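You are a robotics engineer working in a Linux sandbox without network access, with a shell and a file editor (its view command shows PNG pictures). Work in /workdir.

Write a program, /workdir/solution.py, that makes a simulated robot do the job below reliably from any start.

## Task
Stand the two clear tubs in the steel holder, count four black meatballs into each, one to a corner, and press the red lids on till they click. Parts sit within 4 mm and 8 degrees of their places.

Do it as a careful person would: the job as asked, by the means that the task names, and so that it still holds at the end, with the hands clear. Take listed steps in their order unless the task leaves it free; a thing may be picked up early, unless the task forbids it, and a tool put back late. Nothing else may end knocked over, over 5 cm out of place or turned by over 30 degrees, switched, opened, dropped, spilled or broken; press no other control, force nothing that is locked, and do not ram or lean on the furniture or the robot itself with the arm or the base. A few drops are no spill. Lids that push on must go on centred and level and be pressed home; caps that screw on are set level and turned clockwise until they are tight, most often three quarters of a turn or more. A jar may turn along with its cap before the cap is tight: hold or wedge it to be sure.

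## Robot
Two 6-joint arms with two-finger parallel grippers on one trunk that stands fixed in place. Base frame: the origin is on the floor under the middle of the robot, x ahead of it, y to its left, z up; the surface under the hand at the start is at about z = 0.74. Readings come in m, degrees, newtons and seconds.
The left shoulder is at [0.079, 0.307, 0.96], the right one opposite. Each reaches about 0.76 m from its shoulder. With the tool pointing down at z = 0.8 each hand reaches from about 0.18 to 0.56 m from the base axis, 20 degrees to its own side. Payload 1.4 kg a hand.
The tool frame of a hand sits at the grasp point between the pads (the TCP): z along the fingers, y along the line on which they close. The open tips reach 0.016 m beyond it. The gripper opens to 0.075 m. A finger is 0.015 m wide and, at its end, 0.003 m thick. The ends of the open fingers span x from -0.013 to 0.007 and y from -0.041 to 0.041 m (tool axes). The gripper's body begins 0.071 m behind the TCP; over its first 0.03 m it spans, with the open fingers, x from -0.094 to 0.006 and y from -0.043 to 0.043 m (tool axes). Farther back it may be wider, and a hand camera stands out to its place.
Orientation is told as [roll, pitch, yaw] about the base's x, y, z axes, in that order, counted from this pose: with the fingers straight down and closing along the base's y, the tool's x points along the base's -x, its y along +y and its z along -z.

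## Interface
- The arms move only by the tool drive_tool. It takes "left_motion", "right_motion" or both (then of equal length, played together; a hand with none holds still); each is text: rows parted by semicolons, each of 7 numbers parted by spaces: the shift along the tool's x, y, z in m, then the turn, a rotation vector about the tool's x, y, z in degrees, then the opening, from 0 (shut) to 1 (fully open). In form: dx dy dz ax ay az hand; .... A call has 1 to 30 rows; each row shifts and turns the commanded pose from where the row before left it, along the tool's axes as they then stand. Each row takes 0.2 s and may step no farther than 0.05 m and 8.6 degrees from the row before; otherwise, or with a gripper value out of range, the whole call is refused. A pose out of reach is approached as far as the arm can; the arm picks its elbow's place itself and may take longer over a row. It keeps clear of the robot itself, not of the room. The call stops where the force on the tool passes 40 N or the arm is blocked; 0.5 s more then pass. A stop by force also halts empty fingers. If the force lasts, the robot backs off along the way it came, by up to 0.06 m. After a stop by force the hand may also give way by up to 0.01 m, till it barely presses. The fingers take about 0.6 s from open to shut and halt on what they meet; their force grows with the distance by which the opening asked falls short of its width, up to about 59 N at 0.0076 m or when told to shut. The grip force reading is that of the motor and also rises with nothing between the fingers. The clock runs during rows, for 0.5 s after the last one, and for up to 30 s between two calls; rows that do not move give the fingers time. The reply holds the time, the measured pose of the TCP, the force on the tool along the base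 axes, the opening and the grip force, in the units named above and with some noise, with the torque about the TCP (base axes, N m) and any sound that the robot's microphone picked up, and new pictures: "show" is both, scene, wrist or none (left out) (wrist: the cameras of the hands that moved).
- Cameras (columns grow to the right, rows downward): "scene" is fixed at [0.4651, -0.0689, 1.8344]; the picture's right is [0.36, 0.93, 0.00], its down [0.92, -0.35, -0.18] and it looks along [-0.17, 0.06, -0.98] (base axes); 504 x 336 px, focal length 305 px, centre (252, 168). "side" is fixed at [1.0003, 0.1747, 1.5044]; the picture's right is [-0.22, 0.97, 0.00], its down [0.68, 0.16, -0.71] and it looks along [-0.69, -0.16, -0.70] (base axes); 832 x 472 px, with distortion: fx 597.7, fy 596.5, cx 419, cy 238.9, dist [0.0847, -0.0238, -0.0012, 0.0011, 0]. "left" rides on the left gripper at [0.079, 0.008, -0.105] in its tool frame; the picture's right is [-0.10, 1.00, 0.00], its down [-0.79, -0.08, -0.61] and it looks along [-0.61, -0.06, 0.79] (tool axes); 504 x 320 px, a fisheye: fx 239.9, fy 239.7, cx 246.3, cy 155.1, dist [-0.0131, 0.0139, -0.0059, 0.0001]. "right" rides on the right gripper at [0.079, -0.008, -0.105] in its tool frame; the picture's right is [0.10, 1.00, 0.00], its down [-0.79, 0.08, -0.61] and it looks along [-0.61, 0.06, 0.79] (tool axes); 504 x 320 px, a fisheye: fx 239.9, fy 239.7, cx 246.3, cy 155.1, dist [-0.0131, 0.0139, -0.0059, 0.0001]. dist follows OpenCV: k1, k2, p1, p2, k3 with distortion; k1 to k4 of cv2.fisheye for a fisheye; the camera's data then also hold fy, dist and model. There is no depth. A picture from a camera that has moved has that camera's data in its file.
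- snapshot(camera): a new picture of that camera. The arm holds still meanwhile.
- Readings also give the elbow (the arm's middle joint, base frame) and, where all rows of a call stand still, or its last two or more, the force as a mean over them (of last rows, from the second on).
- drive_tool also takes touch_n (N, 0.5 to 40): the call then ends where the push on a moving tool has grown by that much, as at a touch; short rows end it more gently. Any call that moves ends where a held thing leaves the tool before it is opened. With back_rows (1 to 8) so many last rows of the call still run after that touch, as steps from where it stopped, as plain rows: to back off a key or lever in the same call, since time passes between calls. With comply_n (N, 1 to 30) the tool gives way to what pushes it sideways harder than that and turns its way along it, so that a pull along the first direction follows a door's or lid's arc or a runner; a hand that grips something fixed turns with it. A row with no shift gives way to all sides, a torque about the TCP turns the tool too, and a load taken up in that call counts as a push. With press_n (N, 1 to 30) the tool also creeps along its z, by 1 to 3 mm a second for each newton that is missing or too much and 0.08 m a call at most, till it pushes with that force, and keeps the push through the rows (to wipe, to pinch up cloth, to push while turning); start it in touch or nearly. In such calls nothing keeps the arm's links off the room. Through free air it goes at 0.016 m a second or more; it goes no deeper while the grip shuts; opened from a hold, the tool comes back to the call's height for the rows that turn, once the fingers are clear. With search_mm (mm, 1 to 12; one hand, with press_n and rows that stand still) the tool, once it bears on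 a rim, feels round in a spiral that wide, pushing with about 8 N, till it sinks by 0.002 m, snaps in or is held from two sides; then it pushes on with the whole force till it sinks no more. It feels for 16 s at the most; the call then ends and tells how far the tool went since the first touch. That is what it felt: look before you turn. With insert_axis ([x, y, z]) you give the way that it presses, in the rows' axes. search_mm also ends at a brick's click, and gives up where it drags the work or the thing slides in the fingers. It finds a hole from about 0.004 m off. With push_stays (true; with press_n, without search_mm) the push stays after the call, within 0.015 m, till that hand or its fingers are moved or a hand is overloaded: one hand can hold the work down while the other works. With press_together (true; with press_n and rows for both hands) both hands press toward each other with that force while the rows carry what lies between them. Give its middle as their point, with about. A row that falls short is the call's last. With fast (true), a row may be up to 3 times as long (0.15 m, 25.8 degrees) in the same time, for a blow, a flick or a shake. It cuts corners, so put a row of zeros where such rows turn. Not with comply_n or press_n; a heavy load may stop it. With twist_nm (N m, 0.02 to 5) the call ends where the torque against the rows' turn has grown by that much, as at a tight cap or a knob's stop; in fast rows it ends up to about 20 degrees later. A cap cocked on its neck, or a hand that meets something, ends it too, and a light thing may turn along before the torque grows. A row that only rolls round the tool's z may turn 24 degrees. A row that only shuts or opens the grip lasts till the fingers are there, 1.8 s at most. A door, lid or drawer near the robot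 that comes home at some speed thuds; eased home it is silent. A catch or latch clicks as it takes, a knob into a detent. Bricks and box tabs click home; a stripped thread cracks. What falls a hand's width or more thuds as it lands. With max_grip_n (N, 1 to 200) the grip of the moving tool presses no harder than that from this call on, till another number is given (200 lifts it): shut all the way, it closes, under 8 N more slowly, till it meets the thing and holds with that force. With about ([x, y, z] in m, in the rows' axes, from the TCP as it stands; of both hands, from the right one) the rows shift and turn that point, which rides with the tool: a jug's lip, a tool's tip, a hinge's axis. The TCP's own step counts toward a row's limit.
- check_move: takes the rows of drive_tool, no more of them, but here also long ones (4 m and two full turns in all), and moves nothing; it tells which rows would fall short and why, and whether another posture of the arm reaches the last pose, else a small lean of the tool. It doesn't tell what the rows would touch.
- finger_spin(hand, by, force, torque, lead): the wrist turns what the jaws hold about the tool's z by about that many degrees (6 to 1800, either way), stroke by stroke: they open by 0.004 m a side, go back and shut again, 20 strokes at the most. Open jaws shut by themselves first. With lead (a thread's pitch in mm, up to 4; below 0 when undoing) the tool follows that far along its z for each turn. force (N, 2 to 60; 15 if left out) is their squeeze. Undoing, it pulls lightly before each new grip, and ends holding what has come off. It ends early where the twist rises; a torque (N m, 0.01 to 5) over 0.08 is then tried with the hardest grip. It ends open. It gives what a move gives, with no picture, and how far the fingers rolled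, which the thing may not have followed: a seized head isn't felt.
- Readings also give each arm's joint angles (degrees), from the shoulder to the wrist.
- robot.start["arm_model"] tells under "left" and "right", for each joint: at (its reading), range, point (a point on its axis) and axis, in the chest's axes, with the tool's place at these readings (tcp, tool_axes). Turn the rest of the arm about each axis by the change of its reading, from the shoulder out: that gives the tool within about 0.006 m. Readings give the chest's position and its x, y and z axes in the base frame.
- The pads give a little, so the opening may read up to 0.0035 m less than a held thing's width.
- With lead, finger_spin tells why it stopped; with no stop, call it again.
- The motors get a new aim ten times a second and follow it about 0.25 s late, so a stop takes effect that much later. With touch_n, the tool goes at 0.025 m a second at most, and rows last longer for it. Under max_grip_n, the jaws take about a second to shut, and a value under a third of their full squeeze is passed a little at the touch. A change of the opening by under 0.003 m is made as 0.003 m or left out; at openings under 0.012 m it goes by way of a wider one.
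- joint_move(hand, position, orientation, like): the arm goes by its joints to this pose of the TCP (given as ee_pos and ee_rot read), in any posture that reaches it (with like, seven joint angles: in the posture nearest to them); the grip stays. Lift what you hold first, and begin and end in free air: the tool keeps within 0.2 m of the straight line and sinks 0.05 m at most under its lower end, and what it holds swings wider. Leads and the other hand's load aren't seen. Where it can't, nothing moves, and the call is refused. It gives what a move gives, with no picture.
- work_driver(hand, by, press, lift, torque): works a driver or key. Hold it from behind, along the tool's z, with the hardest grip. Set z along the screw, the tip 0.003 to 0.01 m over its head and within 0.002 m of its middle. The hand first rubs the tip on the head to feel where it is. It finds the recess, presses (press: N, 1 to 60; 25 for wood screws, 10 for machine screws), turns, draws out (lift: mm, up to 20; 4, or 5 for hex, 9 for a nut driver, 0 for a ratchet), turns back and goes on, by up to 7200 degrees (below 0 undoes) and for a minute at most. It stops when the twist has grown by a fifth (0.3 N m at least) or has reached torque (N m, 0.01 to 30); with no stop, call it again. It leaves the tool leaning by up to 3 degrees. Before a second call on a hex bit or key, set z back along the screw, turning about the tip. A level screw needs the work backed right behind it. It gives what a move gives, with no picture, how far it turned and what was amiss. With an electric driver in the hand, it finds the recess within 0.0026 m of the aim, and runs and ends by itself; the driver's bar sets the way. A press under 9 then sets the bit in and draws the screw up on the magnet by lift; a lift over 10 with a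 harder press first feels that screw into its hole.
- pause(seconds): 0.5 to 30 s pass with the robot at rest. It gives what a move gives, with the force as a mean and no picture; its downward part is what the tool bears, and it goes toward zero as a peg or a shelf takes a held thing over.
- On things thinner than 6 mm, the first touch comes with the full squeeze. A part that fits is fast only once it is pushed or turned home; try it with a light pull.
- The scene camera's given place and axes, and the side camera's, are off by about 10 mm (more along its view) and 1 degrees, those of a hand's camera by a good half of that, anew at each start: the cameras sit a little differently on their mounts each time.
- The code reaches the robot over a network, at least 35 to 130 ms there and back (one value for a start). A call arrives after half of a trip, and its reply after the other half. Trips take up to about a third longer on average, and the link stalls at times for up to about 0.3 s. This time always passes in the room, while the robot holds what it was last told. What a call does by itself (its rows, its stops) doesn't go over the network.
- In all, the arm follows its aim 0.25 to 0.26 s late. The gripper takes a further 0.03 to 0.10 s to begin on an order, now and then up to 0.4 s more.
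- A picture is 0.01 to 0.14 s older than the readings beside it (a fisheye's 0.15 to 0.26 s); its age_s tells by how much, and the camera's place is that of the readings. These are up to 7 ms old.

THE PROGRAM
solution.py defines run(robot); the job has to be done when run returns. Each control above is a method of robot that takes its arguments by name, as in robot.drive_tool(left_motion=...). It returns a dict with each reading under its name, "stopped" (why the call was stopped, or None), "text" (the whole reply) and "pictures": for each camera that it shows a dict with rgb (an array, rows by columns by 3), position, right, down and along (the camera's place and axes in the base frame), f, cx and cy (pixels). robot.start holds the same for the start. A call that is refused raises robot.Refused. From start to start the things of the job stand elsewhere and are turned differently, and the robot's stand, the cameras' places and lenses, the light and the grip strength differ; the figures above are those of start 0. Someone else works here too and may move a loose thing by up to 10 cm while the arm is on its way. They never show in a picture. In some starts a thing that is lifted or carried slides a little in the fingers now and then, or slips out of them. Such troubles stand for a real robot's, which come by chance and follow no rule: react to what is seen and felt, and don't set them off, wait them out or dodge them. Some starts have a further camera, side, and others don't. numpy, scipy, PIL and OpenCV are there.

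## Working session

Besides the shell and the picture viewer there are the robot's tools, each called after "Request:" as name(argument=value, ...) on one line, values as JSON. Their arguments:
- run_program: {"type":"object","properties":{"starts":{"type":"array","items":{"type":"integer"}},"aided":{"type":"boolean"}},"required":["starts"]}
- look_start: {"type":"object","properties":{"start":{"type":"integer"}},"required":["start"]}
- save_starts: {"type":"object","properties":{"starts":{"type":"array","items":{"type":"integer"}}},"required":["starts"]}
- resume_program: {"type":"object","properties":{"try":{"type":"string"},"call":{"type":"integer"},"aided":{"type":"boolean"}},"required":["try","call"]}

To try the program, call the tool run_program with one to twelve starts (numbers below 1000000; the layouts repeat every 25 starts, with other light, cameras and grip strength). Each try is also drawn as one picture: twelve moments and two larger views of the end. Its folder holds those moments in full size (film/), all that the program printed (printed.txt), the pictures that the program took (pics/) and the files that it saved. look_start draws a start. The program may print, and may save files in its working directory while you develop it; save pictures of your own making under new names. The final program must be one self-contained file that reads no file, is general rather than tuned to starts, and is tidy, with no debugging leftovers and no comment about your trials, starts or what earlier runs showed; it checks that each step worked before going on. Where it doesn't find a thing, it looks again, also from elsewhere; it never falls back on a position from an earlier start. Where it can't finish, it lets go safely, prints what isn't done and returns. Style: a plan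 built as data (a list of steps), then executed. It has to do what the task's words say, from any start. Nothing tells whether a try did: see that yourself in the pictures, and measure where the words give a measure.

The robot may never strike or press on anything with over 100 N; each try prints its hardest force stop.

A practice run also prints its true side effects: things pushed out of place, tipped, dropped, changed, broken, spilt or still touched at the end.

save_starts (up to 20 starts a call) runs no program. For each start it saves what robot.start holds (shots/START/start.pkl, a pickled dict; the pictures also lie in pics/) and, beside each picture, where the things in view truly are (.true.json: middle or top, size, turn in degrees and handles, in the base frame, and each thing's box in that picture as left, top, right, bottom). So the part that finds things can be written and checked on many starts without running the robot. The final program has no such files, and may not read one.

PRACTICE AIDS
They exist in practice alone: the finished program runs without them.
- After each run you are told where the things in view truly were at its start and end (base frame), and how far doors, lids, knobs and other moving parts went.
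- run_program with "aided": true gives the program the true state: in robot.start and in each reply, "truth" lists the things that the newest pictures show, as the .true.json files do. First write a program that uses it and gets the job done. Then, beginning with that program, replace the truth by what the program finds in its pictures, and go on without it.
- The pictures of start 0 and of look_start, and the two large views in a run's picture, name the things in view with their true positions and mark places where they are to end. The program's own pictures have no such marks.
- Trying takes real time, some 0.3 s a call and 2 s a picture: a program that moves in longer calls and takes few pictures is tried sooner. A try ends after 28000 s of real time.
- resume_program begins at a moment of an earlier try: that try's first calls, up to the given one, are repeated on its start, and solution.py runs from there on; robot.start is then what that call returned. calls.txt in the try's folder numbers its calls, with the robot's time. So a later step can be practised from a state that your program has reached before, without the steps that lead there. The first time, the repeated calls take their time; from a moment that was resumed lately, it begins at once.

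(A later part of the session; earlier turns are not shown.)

```bash
cd /workdir; cat src/30_view* src/40_models*
```

```text
# ---------------------------------------------------------------- pictures

class View:
    """One picture: its lens, the image channels that the fits use, and where the camera is believed to be."""

    def __init__(self, picture):
        self.focal = np.array([picture["f"], picture.get("fy", picture["f"])], float)
        self.centre = np.array([picture["cx"], picture["cy"]], float) - 0.5
        self.dist = np.array(picture.get("dist", np.zeros(5)), float)
        self.fisheye = picture.get("model") == "fisheye"
        self.told = pose(proper([picture["right"], picture["down"], picture["along"]]), picture["position"])
        self.pose = self.told
        self.doubt = spread(0.012, 0.02, 1.3, 1.3)
        rgb = np.asarray(picture["rgb"], np.float32)
        grey = rgb[(rgb.min(2) > 0.6 * rgb.max(2)) & (rgb.min(2) > 40) & (rgb.max(2) < 245)]
        cast = np.median(grey / grey.mean(1, keepdims=True), 0) if len(grey) else np.ones(3, np.float32)
        self.rgb = rgb / cast
        logs = np.log(self.rgb + 16)
        self.light, self.value = self.rgb.mean(2), self.rgb.max(2)
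        self.red = self.rgb[..., 0] - self.rgb[..., 1:].mean(2)
        self.tint = (logs[..., 0] + logs[..., 1]) / 2 - logs[..., 2]
        height, width = self.light.shape
        self.grid = np.stack(np.meshgrid(np.arange(width), np.arange(height)), -1).astype(float)
        self.lens = np.ones((height, width), np.float32)
        if self.fisheye:
            rim = cv2.blur(self.value, (3, 3)) < 9
            rim &= np.linalg.norm(self.grid - self.centre, axis=-1) > 0.9 * self.focal[0]
            self.lens[ndimage.binary_dilation(rim, iterations=5)] = 0
        self.free = self.lens

    @property
    def eye(self):
        return self.pose[:3, 3]

    def pixels(self, points):
        """Pixels of points given in the camera's frame."""
        xy, z, k = points[..., :2], points[..., 2:], self.dist
        if self.fisheye:
            radius = np.linalg.norm(xy, axis=-1, keepdims=True) + 1e-12
            angle = np.arctan2(radius, z)
            a2 = np.minimum(angle, 1.4) ** 2
            plane = xy / radius * angle * (1 + a2 * (k[0] + a2 * (k[1] + a2 * (k[2] + a2 * k[3]))))
        else:
            plane = xy / np.maximum(z, 1e-3)
            r2 = np.minimum((plane ** 2).sum(-1, keepdims=True), 1.5)
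            slant = plane @ k[[3, 2]]
            plane = plane * (1 + r2 * (k[0] + r2 * (k[1] + r2 * k[4])) + 2 * slant[..., None]) + r2 * k[[3, 2]]
        return plane * self.focal + self.centre

    def project(self, points):
        return self.pixels(apply(inverse(self.pose), points))

    def rays(self, pixels):
        """Unit rays through pixels, in the camera's frame."""
        def undistorted(uv):
            plane = (uv - self.centre) / self.focal
            if not self.fisheye:
                return unit(np.concatenate([plane, np.ones_like(plane[..., :1])], -1))
            angle = np.linalg.norm(plane, axis=-1, keepdims=True)
            return np.concatenate([unit(plane) * np.sin(angle), np.cos(angle)], -1)

        guess = pixels = np.asarray(pixels, float)
        for _ in range(4):
            guess = guess + pixels - self.pixels(undistorted(guess))
        return undistorted(guess)

    def on_plane(self, pixels, z):
        rays = self.rays(pixels) @ self.pose[:3, :3].T
        return self.eye + rays * (z - self.eye[2]) / np.minimum(rays[..., 2:], -1e-3)

    @staticmethod
    def sample(image, pixels):
        rows = np.asarray(pixels, np.float32).reshape(-1, 2)
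        padded = np.zeros((-(-len(rows) // 256) * 256, 2), np.float32)
        padded[:len(rows)] = np.clip(rows, -9, 9999)
        got = cv2.remap(image, padded.reshape(-1, 256, 2), None, cv2.INTER_LINEAR)
        return got.reshape(len(padded), -1)[:len(rows)].reshape(np.shape(pixels)[:-1] + image.shape[2:])

    def sees(self, points):
        return self.sample(self.free, self.project(points)) > 0.99


# ---------------------------------------------------------------- fitting edge models to a picture

# An edge runs from a to b. Its cue names how it shows; inside is a point on the side where the cue is high.
Edge = namedtuple("Edge", "a b cue inside weight", defaults=(None, 1.0))
Fit = namedtuple("Fit", "pose doubt info pull support count score")

# cue: image channel, profile, sign (0: either way round), the contrast that counts as half sure
CUES = {"step": ("light", "slope", 0, 0.10), "red": ("red", "slope", 1, 0.15), "dark": ("value", "slope", -1, 0.15),
        "tint": ("tint", "slope", 1, 0.02), "dim": ("light", "slope", 0, 0.04), "line": ("light", "ridge", 1, 0.03),
        "rib": ("tint", "ridge", 1, 0.008)}
PROFILE_STEP = 0.5


def ring(corners, cue, inside=None, weight=1.0):
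    return [Edge(a, b, cue, inside, weight) for a, b in zip(corners, np.roll(corners, -1, 0))]


def box_outline(low, high, eye, cue, weight=1.0):
    """The edges that make the silhouette of a box seen from eye."""
    ends, middle, edges = np.array([low, high], float), (np.array(low) + high) / 2, []
    facing = np.array([eye < ends[0], eye > ends[1]])
    for axis, i, j in itertools.product(range(3), (0, 1), (0, 1)):
        u, v = (axis + 1) % 3, (axis + 2) % 3
        if facing[i, u] != facing[j, v]:
            line = ends.copy()
            line[:, u], line[:, v] = ends[i, u], ends[j, v]
            edges.append(Edge(line[0], line[1], cue, middle, weight))
    return edges


def hidden(points, eye, boxes):
    """Which points lie behind any of the boxes (frame, low, high), seen from eye."""
    out = np.zeros(points.shape[:-1], bool)
    for frame, low, high in boxes:
        back = inverse(frame)
        start = apply(back, points)
        way = apply(back, eye) - start + 1e-12
        near, far = (np.add(low, 2e-4) - start) / way, (np.subtract(high, 2e-4) - start) / way
        leave = np.maximum(near, far).min(-1)
        out |= (np.minimum(near, far).max(-1) < leave) & (leave > 0)
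    return out


def cut_up(view, edges, seen, boxes, mask):
    """Cuts edges into pieces of some 14 pixels; returns the clear pieces' points and the edge of each."""
    pieces, owners = [], []
    for index, edge in enumerate(edges):
        line = view.pixels(apply(seen, np.linspace(edge.a, edge.b, 3)))
        length = min(np.linalg.norm(np.diff(line, axis=0), axis=1).sum(), 420)
        if length > 7:
            count = max(1, round(length / 14))
            along = np.linspace(2 / length, 1 - 2 / length, 7 * count).reshape(count, 7, 1)
            pieces.append(edge.a + along * (np.array(edge.b) - edge.a))
            owners += [index] * count
    if not pieces:
        return np.zeros((0, 7, 3)), np.zeros(0, int)
    pieces = np.concatenate(pieces)
    clear = view.sample(mask, view.pixels(apply(seen, pieces))) > 0.99
    clear &= ~hidden(pieces, inverse(seen)[:3, 3], boxes)
    keep = clear.all(1)
    return pieces[keep], np.array(owners)[keep]


def edge_peaks(view, edges, pieces, owners, seen, doubt, mask):
    """For each piece: how a small motion shifts it across itself, and where and how strongly its cue shows nearby."""
    uv = view.pixels(apply(seen, pieces))
    middle = pieces[:, 3]
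    normal = unit(uv[:, -1] - uv[:, 0]) @ np.array([[0, 1.0], [-1, 0]])
    inside = np.array([p if edges[o].inside is None else edges[o].inside for p, o in zip(middle, owners)])
    towards = view.pixels(apply(seen, middle + 0.05 * (inside - middle))) - uv[:, 3]
    normal *= np.where((towards * normal).sum(1) < 0, -1, 1)[:, None]
    motions = np.concatenate([np.broadcast_to(np.eye(3), (len(middle), 3, 3)), np.cross(np.eye(3), middle[:, None])], 1)
    moved = view.pixels(apply(seen, middle[:, None] + 1e-5 * motions)) - uv[:, 3:4]
    slope = (moved * normal[:, None]).sum(-1) / 1e-5
    reach = np.clip(3 * np.sqrt(np.einsum("ni,ij,nj->n", slope, doubt, slope)), 0, 28) + 2.5
    offsets = np.arange(-np.ceil(reach.max()) - 3, np.ceil(reach.max()) + 3.1, PROFILE_STEP)
    spots = uv[:, :, None] + offsets[:, None] * normal[:, None, None]
    usable = ndimage.minimum_filter1d(view.sample(mask, spots).min(1), 7, axis=1) > 0.5
    usable &= np.abs(offsets) <= reach[:, None]
    response = np.zeros(usable.shape)
    cues = np.array([edges[o].cue for o in owners])
    for cue in set(cues):
        channel, profile, sign, half = CUES[cue]
        across = view.sample(getattr(view, channel), spots[cues == cue]).mean(1)
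        if profile == "slope":
            found = 6.5 * ndimage.gaussian_filter1d(across, 1.5 if channel in ("light", "value") else 2.0, axis=1, order=1)
        else:
            found = ndimage.gaussian_filter1d(across, 1.2, axis=1) - ndimage.gaussian_filter1d(across, 5.0, axis=1)
        if channel != "tint":
            found /= ndimage.uniform_filter1d(view.sample(view.light, spots[cues == cue, 3]), 15, axis=1) + 25
        response[cues == cue] = (found * sign if sign else np.abs(found)) / half
    left, mid, right = response[:, :-2], response[:, 1:-1], response[:, 2:]
    height = np.where((mid > left) & (mid >= right) & usable[:, 1:-1], np.maximum(mid, 0), 0)
    where = offsets[1:-1] + PROFILE_STEP * (left - right) / np.minimum(2 * (left - 2 * mid + right), -1e-9)
    best = np.argsort(-height, axis=1)[:, :5]
    height, where = np.take_along_axis(height, best, 1), np.take_along_axis(where, best, 1)
    strength = height ** 2 / (1 + height ** 2) * (0.4 + 0.6 * height / (height[:, :1] + 1e-9))
    return slope, np.where(height > 0, where, 0), strength


def best_motion(slope, where, strength, weight, doubt, home, tries):
    """The likeliest small motion, by annealed soft matching from many starting points drawn from the prior."""
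    prior = np.linalg.inv(doubt)
    motion = home + np.random.default_rng(0).standard_normal((tries, 6)) @ np.linalg.cholesky(doubt).T
    motion[0] = 0
    outer = (slope[:, :, None] * slope[:, None]).reshape(-1, 36)
    for blur in (4.0, 3.0, 2.2, 1.6, 1.2, 0.9, 0.7, 0.7, 0.7)[0 if tries > 1 else 4:]:
        match = 12 * strength * np.exp(-0.5 * ((where - (motion @ slope.T)[..., None]) / blur) ** 2)
        total = match.sum(-1)
        share = match / (1 + total[..., None]) * weight[:, None] / blur ** 2
        info, pull = (share.sum(-1) @ outer).reshape(-1, 6, 6), (share * where).sum(-1) @ slope
        score = np.log1p(total) @ weight - 0.5 * np.einsum("si,ij,sj->s", motion - home, prior, motion - home)
        motion = np.linalg.solve(info + prior, (pull + prior @ home)[..., None])[..., 0]
    best = score.argmax()
    support = np.average(total[best] / (1 + total[best]), weights=weight)
    return motion[best], info[best], pull[best], support, score[best]


def fit_edges(view, model, seen, doubt, boxes=(), mask=None, tries=60):
    """Fits a rigid model to a picture.

    model(eye) lists its edges, seen is its guessed pose in the camera's frame and doubt the covariance of that
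    guess, in the model's axes. The result's info and pull are what the picture alone says of a motion from the guess.
    """
    mask = view.free if mask is None else mask
    now, window, fit = seen, doubt, Fit(seen, doubt, np.zeros((6, 6)), np.zeros(6), 0.0, 0, 0.0)
    for starts in (tries, tries // 4 + 1, 1):
        edges = model(inverse(now)[:3, 3])
        pieces, owners = cut_up(view, edges, now, boxes, mask)
        if len(pieces) < 3:
            break
        weight = np.array([edges[o].weight for o in owners])
        peaks = edge_peaks(view, edges, pieces, owners, now, window, mask)
        gone = six_of(inverse(seen) @ now)
        motion, info, pull, support, score = best_motion(*peaks, weight, doubt, -gone, starts)
        now = now @ nudge(motion)
        after = np.linalg.inv(np.linalg.inv(doubt) + info)
        window = after * 4 + window / 8
        fit = Fit(now, after, info, pull + info @ gone, support, len(pieces), score)
    return fit


# ---------------------------------------------------------------- what the things look like

def on_finger(points, side, opening):
    return (points + [0, opening / 2, 0]) * [1, side, 1]


def gripper_edges(hand, opening):
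    """The dark outline of the fingers. The rack sits on the finger at the robot's own side."""
    edges, outer = [], 1 if hand == "left" else -1
    for side in (1, -1):
        front, back = on_finger(FINGER_FRONT, side, opening), on_finger(FINGER_BACK, side, opening)
        inside = on_finger(np.array([-0.01, 0.008, -0.04]), side, opening)
        end = back[0] + (0.7 if side == outer else 1.0) * (back[1] - back[0])
        edges += [Edge(a, b, "dark", inside) for a, b in ((front[0], front[1]), (front[1], front[2]), (back[0], end))]
    if opening > 0.06:
        rack = on_finger(RACK, outer, opening)
        edges.append(Edge(rack[0], rack[1], "dark", rack[0] - 0.01 * UP))
    return edges


def cover(view, mask, points, margin=2):
    """Clears the convex outline of points (camera frame) in mask."""
    hull = cv2.convexHull(np.clip(view.pixels(points), -2000, 2000).round().astype(np.int32))
    cv2.fillConvexPoly(mask, hull, 0)
    cv2.polylines(mask, [hull], True, 0, 2 * margin + 1)


def gripper_mask(view, mount, opening):
    mask, seen = view.lens.copy(), inverse(mount)
    for side in (1, -1):
        front = on_finger(FINGER_FRONT, side, opening)
        back = on_finger(FINGER_BACK[0] + np.outer([0, 0.5, 1.3], FINGER_BACK[1] - FINGER_BACK[0]), side, opening)
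        cover(view, mask, apply(seen, np.r_[front[:2], back[:2]]))
        cover(view, mask, apply(seen, np.r_[front[1:], back[1:]]))
    half = max(0.045, opening / 2 + 0.026)
    body = itertools.product((-0.094, 0.009), np.linspace(-half, half, 9), (-0.063, -0.1, -0.2))
    cover(view, mask, apply(seen, list(body)))
    return mask


def hand_spheres(opening, camera):
    """Spheres (x, y, z, radius) in tool axes that enclose the fingers, the gripper's body and its camera."""
    spheres = []
    for z in (0.0148, 0.011, 0.006, 0.0, -0.008, -0.018, -0.03, -0.042, -0.054):
        radius = np.interp(-z, -FINGER_FRONT[:, 2], FINGER_FRONT[:, 1]) / 2
        front, back = FINGER_FRONT[0, 0] - radius, np.interp(-z, -FINGER_BACK[:, 2], FINGER_BACK[:, 0]) + radius
        for x, side in itertools.product(np.linspace(front, back, int((front - back) / 0.014) + 3), (1, -1)):
            spheres.append((x, side * (opening / 2 + radius), z, radius))
    body = itertools.product(np.linspace(-0.079, -0.005, 4), np.linspace(-0.031, 0.031, 4))
    spheres += [(x, y, -0.082, 0.02) for x, y in body] + [(-0.045, 0, z, 0.042) for z in (-0.125, -0.165)]
    stalk = np.linspace([-0.005, 0, -0.145], camera + [0, 0, -0.015], 5)
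    return spheres + [(*point, 0.012) for point in stalk] + [(*(camera + [0.005, 0, -0.007]), 0.023)]


def slab(place, bottom, top, frame=np.eye(4)):
    x, y, half_x, half_y = place
    return frame, np.array([x - half_x, y - half_y, bottom]), np.array([x + half_x, y + half_y, top])


def fence(place, thickness, top, frame=np.eye(4)):
    """The four walls just inside a rectangle, as boxes."""
    x, y, half_x, half_y = place
    half = thickness / 2
    return [slab(wall, 0, top, frame) for side in (1, -1)
            for wall in ((x + side * (half_x - half), y, half, half_y), (x, y + side * (half_y - half), half_x, half))]


def holder_boxes(frame=np.eye(4)):
    boxes = [slab(PLATE, 0, PLATE_TOP, frame)]
    for x, y in POCKETS:
        boxes += fence((x, y, POCKET_OUTER, POCKET_OUTER), POCKET_OUTER - POCKET_INNER, POCKET_RIM, frame)
    return boxes


def walls(place, bottom, top, eye, outward=1):
    """Top and bottom edges of those of a rectangle's four walls whose face is turned to the eye."""
    edges = []
    for high, low in zip(ring(square(*place, top), "step"), ring(square(*place, bottom), "step", weight=0.6)):
        if outward * np.cross(unit(high.b - high.a), UP) @ unit(eye - high.a) > 0.08:
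            edges += [high, low]
    return edges


def moved(edges, frame):
    return [e._replace(a=apply(frame, e.a), b=apply(frame, e.b), inside=None if e.inside is None else apply(frame, e.inside))
            for e in edges]


def holder_edges(eye):
    edges = ring(square(*LABEL, PLATE_TOP), "red", np.array([*LABEL[:2], PLATE_TOP]), 2.0)
    edges += ring(square(*PLATE, PLATE_TOP), "step") + walls(PLATE, 0, PLATE_TOP, eye)[1::2]
    for (x, y), (half, outward) in itertools.product(POCKETS, ((POCKET_OUTER, 1), (POCKET_INNER, -1))):
        edges += walls((x, y, half, half), PLATE_TOP, POCKET_RIM, eye, outward)
    return edges


def station_edges(eye, holder=np.eye(4)):
    edges = moved(holder_edges(apply(inverse(holder), eye)), holder)
    for edge in ring(square(*TRAY, TRAY_RIM), "line", weight=0.5):
        corner = 0.018 * unit(edge.b - edge.a)
        edges.append(edge._replace(a=edge.a + corner, b=edge.b - corner))
    board = ring(square(*BOARD, 0), "step") + walls(BOARD, -BOARD_THICKNESS, 0, eye)[1::2]
    return edges + [edge._replace(weight=0.4) for edge in board]


def tub_edges(eye):
    """Each wall shows as a yellowish band between its top and bottom edge, the ribs as lines."""
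    edges, inner = [], TUB_HALF - TUB_WALL
    for quarter in range(4):
        side = flat(0, 0, 0, quarter * np.pi / 2)
        middle = np.array([TUB_HALF, 0, TUB_HEIGHT / 2])
        facing = unit(apply(inverse(side), eye) - middle)[0]
        lines = ((TUB_HALF, 0), (inner, TUB_HEIGHT)) if facing > 0 else ((TUB_HALF, TUB_HEIGHT), (inner, 0.001))
        for x, z in lines if abs(facing) > 0.1 else ():
            a, b = np.array([x, -x, z]), np.array([x, x, z])
            edges += moved([Edge(a, b, "tint", middle), Edge(a, b, "dim", None, 0.5)], side)
        if abs(facing) <= 0.1:
            edges += moved([Edge(middle + [0, -0.03, 0], middle + [0, 0.03, 0], "rib")], side)
        if quarter < 2:
            edges += moved([Edge(np.array([-0.03, 0, TUB_RIB]), np.array([0.03, 0, TUB_RIB]), "rib")], side)
    outline = box_outline([-TUB_HALF, -TUB_HALF, 0], [TUB_HALF, TUB_HALF, TUB_HEIGHT], eye, "tint")
    return edges + [edge for edge in outline if edge.a[2] != edge.b[2]]


def lid_edges(eye):
    return box_outline([-LID_HALF, -LID_HALF, 0], [LID_HALF, LID_HALF, LID_PLATE], eye, "red")


EDGES = {"tub": tub_edges, "lid": lid_edges}
```

```bash
cd /workdir; sed -n 1,75p runs/017_start313/notes.txt | cut -c1-220
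```

```text
[0] ===== find the things cpu 0
[2]   travel 1 [253, -464, 1022] [-0.1  0.5 -0.3  0.2  0.1  0.4]
[4]   travel 1 [256, 462, 1019] [-0.1  0.1 -0.5 -0.  -0.3 -0.6]
[8] stock ['tub[19, -180]0.67', 'tub[-99, -198]0.58', 'lid[157, 137]1.00', 'lid[163, -80]0.93', 'ball[62, 116]0.99', 'ball[-157, -102]0.98', 'ball[-163, -8]0.94', 'ball[-15, 163]0.94', 'ball[-7, 91]0.93', 'ball[-125, -43
[8] ===== stand tub 1 in the holder cpu 23
[8] grasp left tub [19, -180, 0] cost 13.6 open 75 lean 27 yaw 180
[9]   travel 1 [36, -92, 178] [-0.1  0.1  0.   0.   0.  -0. ]
[9] look l 0.83/142 local [-0.6  0.4 -1.7  0.1  0.2 -0. ] 
[10]   fingers 30.0 -> 29.7 0.1N
[11]   fingers 75.0 -> 74.9 0.1N
[11] mount True
[11] look l 0.83/140 local [-0.7 -2.1 -0.8  0.1 -0.1  0.2] 
[12]   travel 1 [-43, -91, 145] [-0.1  0.5 -0.5  0.3 -0.2  0. ]
[12] look l 0.85/138 local [-1.9 -1.6  0.9 -0.5  0.2  0.1] 
[13]   travel 1 [-32, -56, 129] [-0.1  0.1  0.2 -0.3 -0.   0.1]
[13] look l 0.85/115 local [ 0.3  0.5  0.7 -0.  -0.   0.3] 
[13] grasp left tub [19, -180, 0] cost 12.5 open 75 lean 35 yaw 180
[14]   travel 1 [17, -187, 83] [ 0.1 -0.3  0.4 -0.4 -0.1  0.1]
[14] look l 0.81/124 local [-0.8 -0.8  1.5  0.2 -0.2 -0. ] 
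[14]   shown ['tub[-61, -118]']
[14] PRINT stand tub 1 in the holder: the tub is not where it was seen
[14] grasp left tub [-99, -198, 0] cost 12.1 open 75 lean 35 yaw 168
[15]   travel 1 [-101, -204, 84] [-0.  -0.   0.1  0.1 -0.2 -0.1]
[15] look l 0.82/98 local [-0.4 -0.1  0.3 -0.3  0.2  0.1] 
[15]   shown ['ball[-157, -102]', 'tub[-57, -118]']
[15] PRINT stand tub 1 in the holder: the tub is not where it was seen
[15] no grasp 0
[16]   travel 1 [-146, -603, 273] [ 0.2  0.2  0.   2.1  0.5 -0.1]
[18] stock ['tub[-57, -118]0.55', 'tub[46, -110]0.52', 'lid[157, 137]1.00', 'lid[163, -80]0.93', 'ball[62, 116]0.99', 'ball[-157, -102]0.98', 'ball[-163, -8]0.93', 'ball[-15, 163]0.93', 'ball[-7, 91]0.93', 'ball[-125, -4
[18] grasp left tub [-57, -118, 0] cost 14.5 open 75 lean 35 yaw 180
[19]   travel 1 [-57, -126, 84] [-0.1  0.1 -0.1 -0.2 -0.1 -0. ]
[19] look l 0.84/129 local [-0.1 -1.  -1.1 -0.2  0.1  0.2] 
[19]   shown ['ball[-125, -43]', 'ball[-157, -102]', 'ball[-163, -8]', 'tub 1.68 err [-0.7  1.2  0. ] yaw 0.0 tilt 0.9/0', 'tub[46, -110]']
[19] grasp left tub [-60, -122, 0] cost 8.7 open 75 lean 34 yaw -179
[20]   glide [-1.6  1.7  2.8  0.5  0.2  0.2] F [-0.  -0.6 -0.6]
[20] look l 0.83/125 local [ 0.6 -0.8 -1.5 -0.2  0.2 -0. ] 
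[20]   shown ['tub 1.63 err [-0.6  2.6 -0.5] yaw 0.2 tilt 0.1/0']
[20]   trim 0 True [-1.2  1.1  2.2  1.3  0.2  0.6]
[21]   glide [-0.9 -0.5  1.7 -0.  -0.   0.3] F [ 0.2  0.2 -0.4]
[21]   trim 0 True [-0.9 -0.5  1.7 -0.  -0.   0.3]
[22]   fingers 0.0 -> 65.3 8.4N
[22] look l 0.79/122 local [ 1.  -1.4 -1.  -0.1  0.1  0.1] held err [-1.9  4.3 -1. ] yaw 0.6 tilt 0.8/0 in [10.   0.2 27.6]
[23]   glide [-0.4  0.8  1.5  0.6  0.3  0. ] F [-0.3  1.6 -0.1]
[24]   travel 1 [-49, 2, 77] [ 0.   0.1 -0.1 -0.1  0.  -0.2]
[24] look l 0.78/184 local [-1.2 -1.6  0.1  0.1 -0.1  0.1] held err [-0.8  1.3  0.1] yaw 0.5 tilt 6.5/6 in [10.   0.2 27.6]
[25]   glide [ 1.6  0.6  1.   0.2  0.2 -0.1] F [-0.2  0.2 -0.5]
[25] look l 0.79/205 local [-0.3 -1.   0.1  0.   0.2  0.1] held err [-1.6  1.4 -0.1] yaw 0.4 tilt 7.0/6 in [10.   0.2 27.6]
[26]   trim 1 True [ 0.6 -0.5  0.3 -0.3  0.5  0.2]
[27]   glide [-0.5  0.9  0.9  0.2 -0.1  0. ] F [-0.9  0.5  0.8]
[28]   glide [ 3.4 -3.7 -2.5 -0.9 -0.2 -0.3] F [-1.4  5.1 -1.1]
[29]   glide [ 3.9 -5.7 -8.2 -1.6 -0.8 -0.3] F [ 1.4 -5.   1.5]
[30]   glide [ 3.2 -4.8 -4.9 -1.3 -0.7 -0.4] F [ 1.7 -4.9 -1.1]
[30] hooked [ 1 -1] [0.4 1.4 4.1]
[30] look l 0.79/205 local [-0.5 -0.4  0.1  0.   0.2  0.1] held err [-0.6  2.2 -0.8] yaw 0.4 tilt 1.5/1 in [10.   0.2 27.6]
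[31]   glide [-0.4  0.3  1.   0.2  0.   0.1] F [-0.5  0.2  0. ]
[32]   travel 1 [-69, -110, 54] [-0.  -0.6  0.2 -0.   0.   0.1]
[32] look l 0.77/122 local [ 0.8 -0.4 -0.6 -0.2  0.2 -0.1] held err [-0.9  2.9 -0.7] yaw 0.6 tilt 0.4/1 in [10.   0.2 27.6]
[33]   glide [ 0.5 -1.7 -2.3 -0.3 -0.1  0. ] F [0.2 1.  0.8]
[35]   fingers 75.0 -> 74.9 0.0N
[36]   glide [ 0.3 -0.8 -0.8  0.1  0.   0. ] F [ 0.1 -0.2 -0.5]
[36] PRINT stand tub 1 in the holder: the tub caught on the holder
[36] grasp left tub [-70, -100, 3] cost 11.0 open 75 lean 41 yaw 179
[37]   travel 1 [-70, -106, 89] [-0.2  0.2  0.3 -0.2 -0.2  0. ]
[37] look l 0.84/124 local [ 0.1 -0.2  0.1 -0.2  0.1  0.2] 
[37]   shown ['ball[-125, -43]', 'ball[-157, -102]', 'ball[-163, -8]', 'tub[46, -110]', 'tub 1.60 err [-0.6 -0.6 -0.1] yaw -0.5 tilt 0.7/0']
[37] grasp left tub [-71, -104, 0] cost 10.9 open 75 lean 41 yaw 179
[38]   glide [ 0.4 -1.2 -3.1 -0.3 -0.3 -0.1] F [-0.9  0.5 -0.5]
[38] look l 0.80/121 local [ 0.4  0.1 -0.9 -0.1  0.3 -0. ] 
[38]   shown ['tub 1.59 err [-0.7  0.8 -1. ] yaw -0.2 tilt 0.2/0']
[40]   trim 2 True [ 0.1 -1.  -0.4 -1.  -0.4  0.1]
[41]   glide [ 0.5 -1.5 -2.4 -0.5 -0.1  0. ] F [ 0.1 -0.3 -0.9]
[43]   trim 2 True [ 0.8  1.1 -0.8  0.3 -0.5 -0.1]
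[44]   fingers 0.0 -> 65.3 8.5N
[44] look l 0.71/113 local [ 0.9 -1.8 -1.4  0.1 -0.  -0.1] held err [-2.   4.9 -1.1] yaw 1.3 tilt 0.8/0 in [10.5  0.  29. ]
[45]   glide [ 0.5 -0.1 -1.6 -0.1 -0.1 -0. ] F [-1.3  2.  -0.8]
```

```bash
cd /workdir; awk -F'[][]' '$2>=255 && $2<=335' runs/017_start313/notes.txt | cut -c1-200
```

```text
[255]   glide [ 1.1 -1.3 -0.7 -0.3 -0.4  0.3] F [-0.4  0.3  1.3]
[255] look r 0.86/102 local [ 0.4 -1.4  0.1  0.2  0.4 -0.3] 
[255]   shown ['ball 2.11 err [-0.1 -0.8 -0. ]']
[257]   trim 2 True [ 1.  -0.8 -1.  -0.2 -0.3  0.4]
[258]   glide [ 1.  -1.  -1.4 -0.2 -0.4  0. ] F [-0.1  0.3  0.2]
[258]   trim 0 True [ 1.  -1.  -1.4 -0.2 -0.4  0. ]
[259]   fingers 0.0 -> 26.1 4.3N
[259] look r 0.86/101 local [ 0.3 -1.1  0.   0.2  0.4 -0.1] held err [ 0.9 -0.4  0. ] in [-0.1 -0.7 12.6]
[260]   glide [ 0.2 -0.8  0.4 -0.1 -0.2  0.1] F [-1.6  1.5 -0.2]
[261]   travel 1 [36, -4, 82] [ 0.   0.1 -0.1  0.3 -0.  -0.2]
[261] look r 0.80/149 local [-1.   0.4  0.4 -0.   0.4 -0.1] held err [ 0.5 -0.3  1. ] in [-0.1 -0.7 12.6]
[262]   glide [ 1.3 -0.  -0.  -0.2 -0.1  0.1] F [-3.   0.7 -0.4]
[262] look r 0.81/160 local [-1.3 -0.5  0.7 -0.   0.6 -0.1] held err [-0.4 -1.1  1. ] in [-0.1 -0.7 12.6]
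[263]   trim 1 True [ 0.1  0.5 -0.3 -0.7 -0.3 -2.5]
[264] look r 0.83/160 local [-1.  -0.5  0.6  0.   0.6  0. ] held err [-0.1 -0.8  0.6] in [-0.1 -0.7 12.6]
[264]   trim 0 True [-0.   0.3 -0.1 -0.8 -0.4 -2.7]
[265]   fingers 34.1 -> 34.0 0.0N
[266]   glide [-0.8  0.9  2.5  0.1  0.2 -0. ] F [ 2.3 -0.9 -0.6]
[267]   travel 1 [58, 28, 95] [-0.1 -0.1  0.6 -0.1  0.4  0.1]
[267] look r 0.73/148 local [-0.4 -0.2  1.3  0.   0.2 -0.3] 
[267] inspect err [-1.2  0.9 -0.6] yaw 0.0 tilt 0.0/0 [[-15.4, 15.6], [19.2, -14.0], [-11.8, -14.6]] [[-12, -14, 15], [-16, 15, 15], [19, -13, 15]]
[267] ===== put ball 4 into tub 2 cpu 229
[267] grasp right ball [-6, 93, 14] cost 39.9 open 43 lean 27 yaw -90
[268]   fingers 43.0 -> 42.9 0.0N
[269]   travel 1 [0, 93, 78] [-0.1 -0.3  0.4 -0.2 -0.3 -0.1]
[269] look r 0.78/139 local [ 0.4 -0.3  0.2 -0.1  0.2  0.2] 
[269]   shown ['ball 1.84 err [ 0.4  0.1 -0. ]']
[269] grasp right ball [-6, 93, 14] cost 37.7 open 43 lean 27 yaw -90
[270]   glide [-0.2  0.3  1.6 -0.   0.3 -0.2] F [-0.4  1.3 -0.1]
[270] look r 0.77/139 local [ 0.5  0.1 -0.1  0.  -0.   0.3] 
[270]   shown ['ball 1.98 err [ 0.7  0.9 -0. ]']
[270]   trim 0 True [ 0.2  0.7  1.8  0.   0.5 -0.3]
[271]   glide [ 0.1  0.5  0.8  0.   0.1 -0. ] F [-2.1  0.4  0.8]
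[271]   trim 0 True [ 0.1  0.5  0.8  0.   0.1 -0. ]
[272]   fingers 0.0 -> 29.7 8.0N
[272] look r 0.70/125 local [ 0.4  0.1 -0.3  0.3 -0.1  0.1] held err [-0.1  1.  -1. ] in [-1.6 -0.8 10.3]
[273] PRINT put ball 4 into tub 2: the ball slipped out
[274]   travel 1 [553, 127, 269] [-0.1  0.7 -0.6  0.3  0.3  0.5]
[276] stock ['lid[158, 138]0.99', 'lid[163, -80]0.93', 'ball[-4, 91]0.92']
[277]   travel 1 [-26, 2, 91] [-0.1  0.4 -1.2  0.6  0.1  0.1]
[277] look r 0.84/108 local [-0.  -1.8  0.4  0.1  0.2  0.3] 
[277] inspect err [ 1.3  0.4 -0.6] yaw 0.0 tilt 0.0/0 [[-16.5, 16.2], [15.1, -18.0], [-19.5, -13.9], [16.0, 15.7]] [[17, -17, 15], [-18, -14, 15], [-15, 16, 15], [16, 15, 14]]
[278]   travel 1 [50, 9, 95] [ 0.1 -0.  -0.3  0.3 -0.2 -0.1]
[278] look r 0.78/160 local [-0.3 -1.1  0.7 -0.1 -0.   0.1] 
[278] inspect err [-1.2  0.9 -0.6] yaw 0.0 tilt 0.0/0 [[-16.1, 15.8], [19.4, -13.5], [-13.0, -14.6]] [[-12, -14, 15], [-15, 15, 15], [19, -13, 15]]
[278] grasp right ball [-4, 91, 14] cost 29.7 open 43 lean 35 yaw -90
[279]   fingers 43.0 -> 42.9 0.0N
[280]   travel 1 [3, 93, 77] [ 0.1  0.1 -0.3  0.2 -0.4 -0.1]
[280] look r 0.76/127 local [0.5 1.5 0.1 0.  0.  0.2] 
[280]   shown ['ball 1.82 err [-1.3  0.1 -0. ]']
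[280] grasp right ball [-4, 92, 14] cost 34.6 open 43 lean 35 yaw -90
[281]   glide [-1.2 -1.2  0.6 -0.1  0.2  0.1] F [0.9 1.  0.5]
[281] look r 0.71/134 local [0.4 2.1 0.6 0.3 0.1 0.2] 
[281]   shown ['ball 1.92 err [-1.   0.8 -0. ]']
[282]   trim 1 True [-0.9 -0.3 -0.4  0.7 -0.1  0.2]
[283]   glide [ 2.5 -1.5 -2.8  0.1 -0.5 -0.1] F [-0.9  1.4  0.3]
[284]   trim 1 True [ 0.2 -1.2 -0.8  0.4 -0.1  0.1]
[285]   fingers 0.0 -> 28.4 6.4N
[285] look r 0.69/120 local [-0.5  0.9  0.9 -0.2  0.1 -0. ] held err [-0.8  2.   0. ] in [ 0.2 -2.1 10.8]
[286] PRINT put ball 4 into tub 2: the ball slipped out
[287]   travel 1 [555, 124, 267] [-0.2  0.5 -0.6  0.4  0.4  0.2]
[289] stock ['lid[158, 138]1.00', 'lid[163, -80]0.93', 'ball[1, 91]0.95']
[290]   travel 1 [-27, 2, 92] [-0.   0.2 -0.7  0.2  0.2  0.1]
[290] look r 0.86/108 local [ 0.  -1.8  0.2  0.1  0.2  0.3] 
[290] inspect err [ 1.3  0.4 -0.6] yaw 0.0 tilt 0.0/0 [[-17.1, 16.6], [15.7, -17.8], [-19.3, -14.2], [16.1, 15.6]] [[17, -17, 15], [-18, -14, 15], [-15, 16, 15], [16, 16, 14]]
[291]   travel 1 [49, 10, 95] [ 0.1 -0.1 -0.3  0.6 -0.3 -0.1]
[291] look r 0.76/171 local [ 0.  -0.7  0.7 -0.   0.   0.2] 
[291] inspect err [-1.2  0.9 -0.6] yaw 0.0 tilt 0.0/0 [[-16.3, 15.9], [19.3, -13.1], [-12.7, -14.6]] [[-11, -14, 15], [-15, 15, 15], [19, -13, 15]]
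[291] grasp right ball [1, 91, 14] cost 28.7 open 43 lean 27 yaw -90
[292]   fingers 43.0 -> 42.6 0.1N
[293]   travel 1 [8, 92, 79] [ 0.1  0.1 -0.  -0.3 -0.2  0.1]
[293] look r 0.76/148 local [ 0.2  1.   0.2 -0.1  0.1  0.1] 
[293]   shown ['ball 1.97 err [-0.6  1.  -1. ]']
[293] grasp right ball [0, 91, 14] cost 32.1 open 43 lean 27 yaw -90
[294]   glide [-0.9 -2.4  0.2 -0.2  0.1  0.4] F [ 2.7 -1.4 -0.5]
[294] look r 0.75/139 local [ 0.7  1.7  0.1 -0.   0.   0.2] 
[294]   shown ['ball 2.00 err [-1.   0.7 -1. ]']
[297]   trim 3 True [-0.3 -0.9 -0.7  1.3 -0.4 -0.5]
[298]   glide [-0.2 -0.   0.9  0.4  0.  -0.1] F [-0.6  0.4 -0.5]
[298]   trim 0 True [-0.2 -0.   0.9  0.4  0.  -0.1]
[299]   fingers 0.0 -> 27.7 4.9N
[299] look r 0.69/129 local [ 0.6  1.1 -0.1  0.1  0.1  0.3] held err [-2.9  1.4 -2. ] in [-2.  -1.4 10.4]
[300] PRINT put ball 4 into tub 2: the ball slipped out
[301]   travel 1 [554, 130, 268] [-0.   0.2 -0.1  0.2  0.4  0.5]
[303] stock ['lid[158, 138]1.00', 'lid[163, -80]0.93', 'ball[-1, 91]0.90']
[304]   travel 1 [-27, 3, 91] [ 0.  -0.3  0.1 -0.3  0.2  0.1]
[304] look r 0.85/109 local [-0.1 -2.2  0.1  0.1  0.1  0.3] 
[304] inspect err [ 1.3  0.4 -0.6] yaw 0.0 tilt 0.0/0 [[-16.9, 16.2], [16.4, -17.6], [-18.9, -14.3], [16.4, 15.5]] [[17, -17, 15], [-18, -14, 15], [-14, 17, 15], [16, 16, 14]]
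[305]   travel 1 [49, 10, 95] [ 0.1 -0.2  0.2  0.1 -0.1 -0.1]
[305] look r 0.77/170 local [-0.1 -1.2  0.6  0.  -0.   0.2] 
[305] inspect err [-1.2  0.9 -0.6] yaw 0.0 tilt 0.0/0 [[-16.2, 15.9], [19.3, -13.1], [-12.4, -14.4]] [[-12, -14, 15], [-15, 15, 15], [19, -13, 15]]
[305] grasp right ball [-1, 91, 14] cost 29.3 open 43 lean 41 yaw -90
[306]   fingers 43.0 -> 43.2 0.1N
[307]   travel 1 [6, 92, 78] [ 0.   0.   0.1 -0.  -0.2 -0. ]
[307] look r 0.77/121 local [ 1.  -0.5 -0.5  0.3  0.2  0.3] 
[307]   shown ['ball 2.02 err [-1.7  0.9 -1. ]']
[307] grasp right ball [-1, 91, 14] cost 31.7 open 43 lean 41 yaw -90
[308]   glide [-0.9 -1.3 -0.2  0.   0.   0.1] F [ 0.1  0.8 -0.3]
[308] look r 0.71/134 local [ 0.5 -0.7  0.2  0.3  0.4  0.4] 
[308]   shown ['ball 2.15 err [-2.   0.7 -1. ]']
[310]   trim 2 True [ 0.1 -0.9 -1.7  0.5 -0.8  0.3]
[311]   glide [ 0.2 -0.8 -1.6  0.1 -0.3 -0.2] F [ 2.  -0.8 -1.4]
[311]   trim 0 True [ 0.2 -0.8 -1.6  0.1 -0.3 -0.2]
[312]   fingers 0.0 -> 26.1 7.7N
[312] look r 0.77/116 local [ 0.5  0.1 -0.6  0.1 -0.1  0.1] held err [-3.4  2.7 -2. ] in [ 0.7 -2.5 11.2]
[313] MOVED tub holder [-1. -3.  0.] -136.0
[313]   glide [-3.7 -1.4 11.2 -0.6  1.2  0.3] F [-0.6  1.  -0.6]
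[314]   travel 1 [149, 16, 51] [ 0.3 -0.2 -0.  -0.1  0.2 -0. ]
[314] look r 0.77/102 local [ 2.4  0.4 -1.9  0.3  0.   0.1] held err [-4.1  4.1  0. ] in [ 2.8 -2.6 14.7]
[315]   glide [ 1.4  0.1 -0.5  0.1 -0.2 -0.1] F [-1.   0.2  1.1]
[317]   fingers 37.0 -> 36.6 0.0N
[318]   glide [-1.7  0.4  1.6  0.   0.1  0. ] F [ 0.4 -0.2 -1. ]
[318] grasp right ball [139, 18, 14] cost 1.1 open 43 lean 10 yaw -90
[319]   fingers 43.0 -> 42.6 0.1N
[320]   travel 1 [143, 18, 80] [ 0.1  0.4 -0.6  0.3  0.4  0.1]
[320] look r 0.75/116 local [1.5 0.3 0.3 0.1 0.  0.1] 
[320]   shown ['lid[161, -85]', 'lid[159, 138]', 'ball 2.14 err [-2.1  0.1 -0. ]']
[320] grasp right ball [144, 16, 13] cost 0.3 open 43 lean 0 yaw -90
[321]   glide [-0.5 -0.4  1.   0.1  0.1  0. ] F [-0.1 -0.3  0.2]
[321] look r 0.76/81 local [1.3 0.3 0.4 0.  0.1 0. ] 
[321]   shown ['ball 2.13 err [-1.6  0.3 -0. ]']
[321]   trim 0 True [-0.  -0.3  1.1  0.  -0.   0.1]
[322]   glide [ 1.1 -0.9 -0.7 -0.  -0.2  0.2] F [-1.1 -0.1 -0.6]
[322]   trim 0 True [ 1.1 -0.9 -0.7 -0.  -0.2  0.2]
[323]   fingers 0.0 -> 25.7 7.1N
[323] look r 0.78/80 local [ 2.1  1.8 -0.8 -0.6 -0.   0.1] held err [-1.6  2.1  0. ] in [ 1.   0.9 10.6]
[324]   glide [-0.3 -0.5  0.9 -0.2  0.1 -0. ] F [ 0.1  0.4 -0.3]
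[325]   travel 1 [57, 26, 81] [ 0.2 -0.4  0.6 -0.2 -0.1 -0.2]
[325] look r 0.74/157 local [ 0.2  2.4  0.2  0.2 -0.1  0.1] held err [-1.6  0.5  1.2] in [ 1.   0.9 10.6]
[326]   glide [ 0.6  0.9  0.5  0.2 -0.1  0.2] F [ 1.3 -0.9 -0.9]
[326] look r 0.75/167 local [-1.9  2.5  0.2  0.1  0.  -0.1] held err [-2.1  1.   1.2] in [ 1.   0.9 10.6]
[329]   trim 3 True [-0.  -0.5  0.6  0.8 -0.4  2.1]
[330]   fingers 33.7 -> 33.7 0.0N
[331]   glide [-0.2 -0.2  0.3  0.   0.   0. ] F [ 0.1 -0.4 -1.6]
[332]   travel 1 [48, -16, 94] [-0.1  0.   0.2 -0.2  0.1 -0. ]
[332] look r 0.81/175 local [-1.2  2.3  0.7  0.3  0.3  0.2] 
[332] inspect err [-4.   0.9 -0.6] yaw 0.0 tilt 0.0/0 [[-15.7, 16.5], [19.6, -14.2], [-12.2, -13.7], [15.1, 14.3]] [[-9, -14, 15], [-13, 16, 15], [22, -14, 15], [18, 13, 13]]
[332] ===== see that 4 balls sit in the corners of tub 2 cpu 314
[333]   fingers 0.0 -> 0.0 40.3N
[334]   travel 1 [53, 5, 55] [ 0.1 -0.7 -0.   0.   0.1 -0. ]
[334] look r 0.84/155 local [ 0.1 -3.  -0.8 -0.1  0.3  0.3] 
[335]   glide [-1.  -1.  -0.7 -0.1  0.2  0.3] F [ 2.1 -0.4  0. ]
[335] look r 0.83/154 local [ 0.7 -3.1 -0.3 -0.   0.3  0.3] 
```

```bash
cd /workdir/dev; cat show.py; python show.py 017_start313 269,272,285,312 1.6; cat lay.py | head -30
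```

```text
import sys,pickle,numpy as np,cv2
run=sys.argv[1]; calls=sys.argv[2].split(','); sc=float(sys.argv[3]) if len(sys.argv)>3 else 1.5
crop=eval(sys.argv[4]) if len(sys.argv)>4 else None
LOG,LOOKS=pickle.load(open(f'/workdir/runs/{run}/log.pkl','rb'))
ims=[]
for c in calls:
    for n,p in LOG[int(c)][2].get('pictures',{}).items():
        im=np.array(p['rgb'])[:,:,::-1]
        im=cv2.resize(im,(504,320)) if im.shape[0]!=320 else im
        if crop: im=im[crop[1]:crop[3],crop[0]:crop[2]]
        im=cv2.resize(im,None,fx=sc,fy=sc,interpolation=cv2.INTER_CUBIC); cv2.putText(im,c,(5,20),0,.7,(0,255,0),2); ims.append(im)
w=max(1,min(len(ims),int(1550/ims[0].shape[1])))
while len(ims)%w: ims.append(ims[0]*0)
cv2.imwrite('/tmp/show.png',np.vstack([np.hstack(ims[i:i+w]) for i in range(0,len(ims),w)]))
from core import *
def station(i):
    T=data.truth(i); h=data.named(T,'holder')
    b=h[0]['centre'] if h else (.4646,-.0826)
    k=np.round((np.array(b[:2])-[.4293,-.0472])/.035355); return flat(*(np.array([.4293,-.0472])+k*.035355),.75,-135*DEG)
if __name__=='__main__':
  print(set(t['name'] for i in range(25) for t in data.truth(i)))
  for i in range(25):
    F=station(i); T=data.truth(i); f=lambda t:(apply(inverse(F),t['centre'])*1e3).round().astype(int).tolist()
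    print(i,F[:2,3].round(3),'tub',[f(t)+[int(wrap(t['yaw']+135,90)),t['tilt']] for t in data.named(T,'portion')],'lid',[f(t)+[int(wrap(t['yaw']+135,90)),t['tilt']] for t in data.named(T,'lid')])
    print('    ',' '.join('%d,%d,%d'%tuple(f(t)) for t in data.named(T,'ball')))
  print(data.named(data.truth(1),'shirt'))
```

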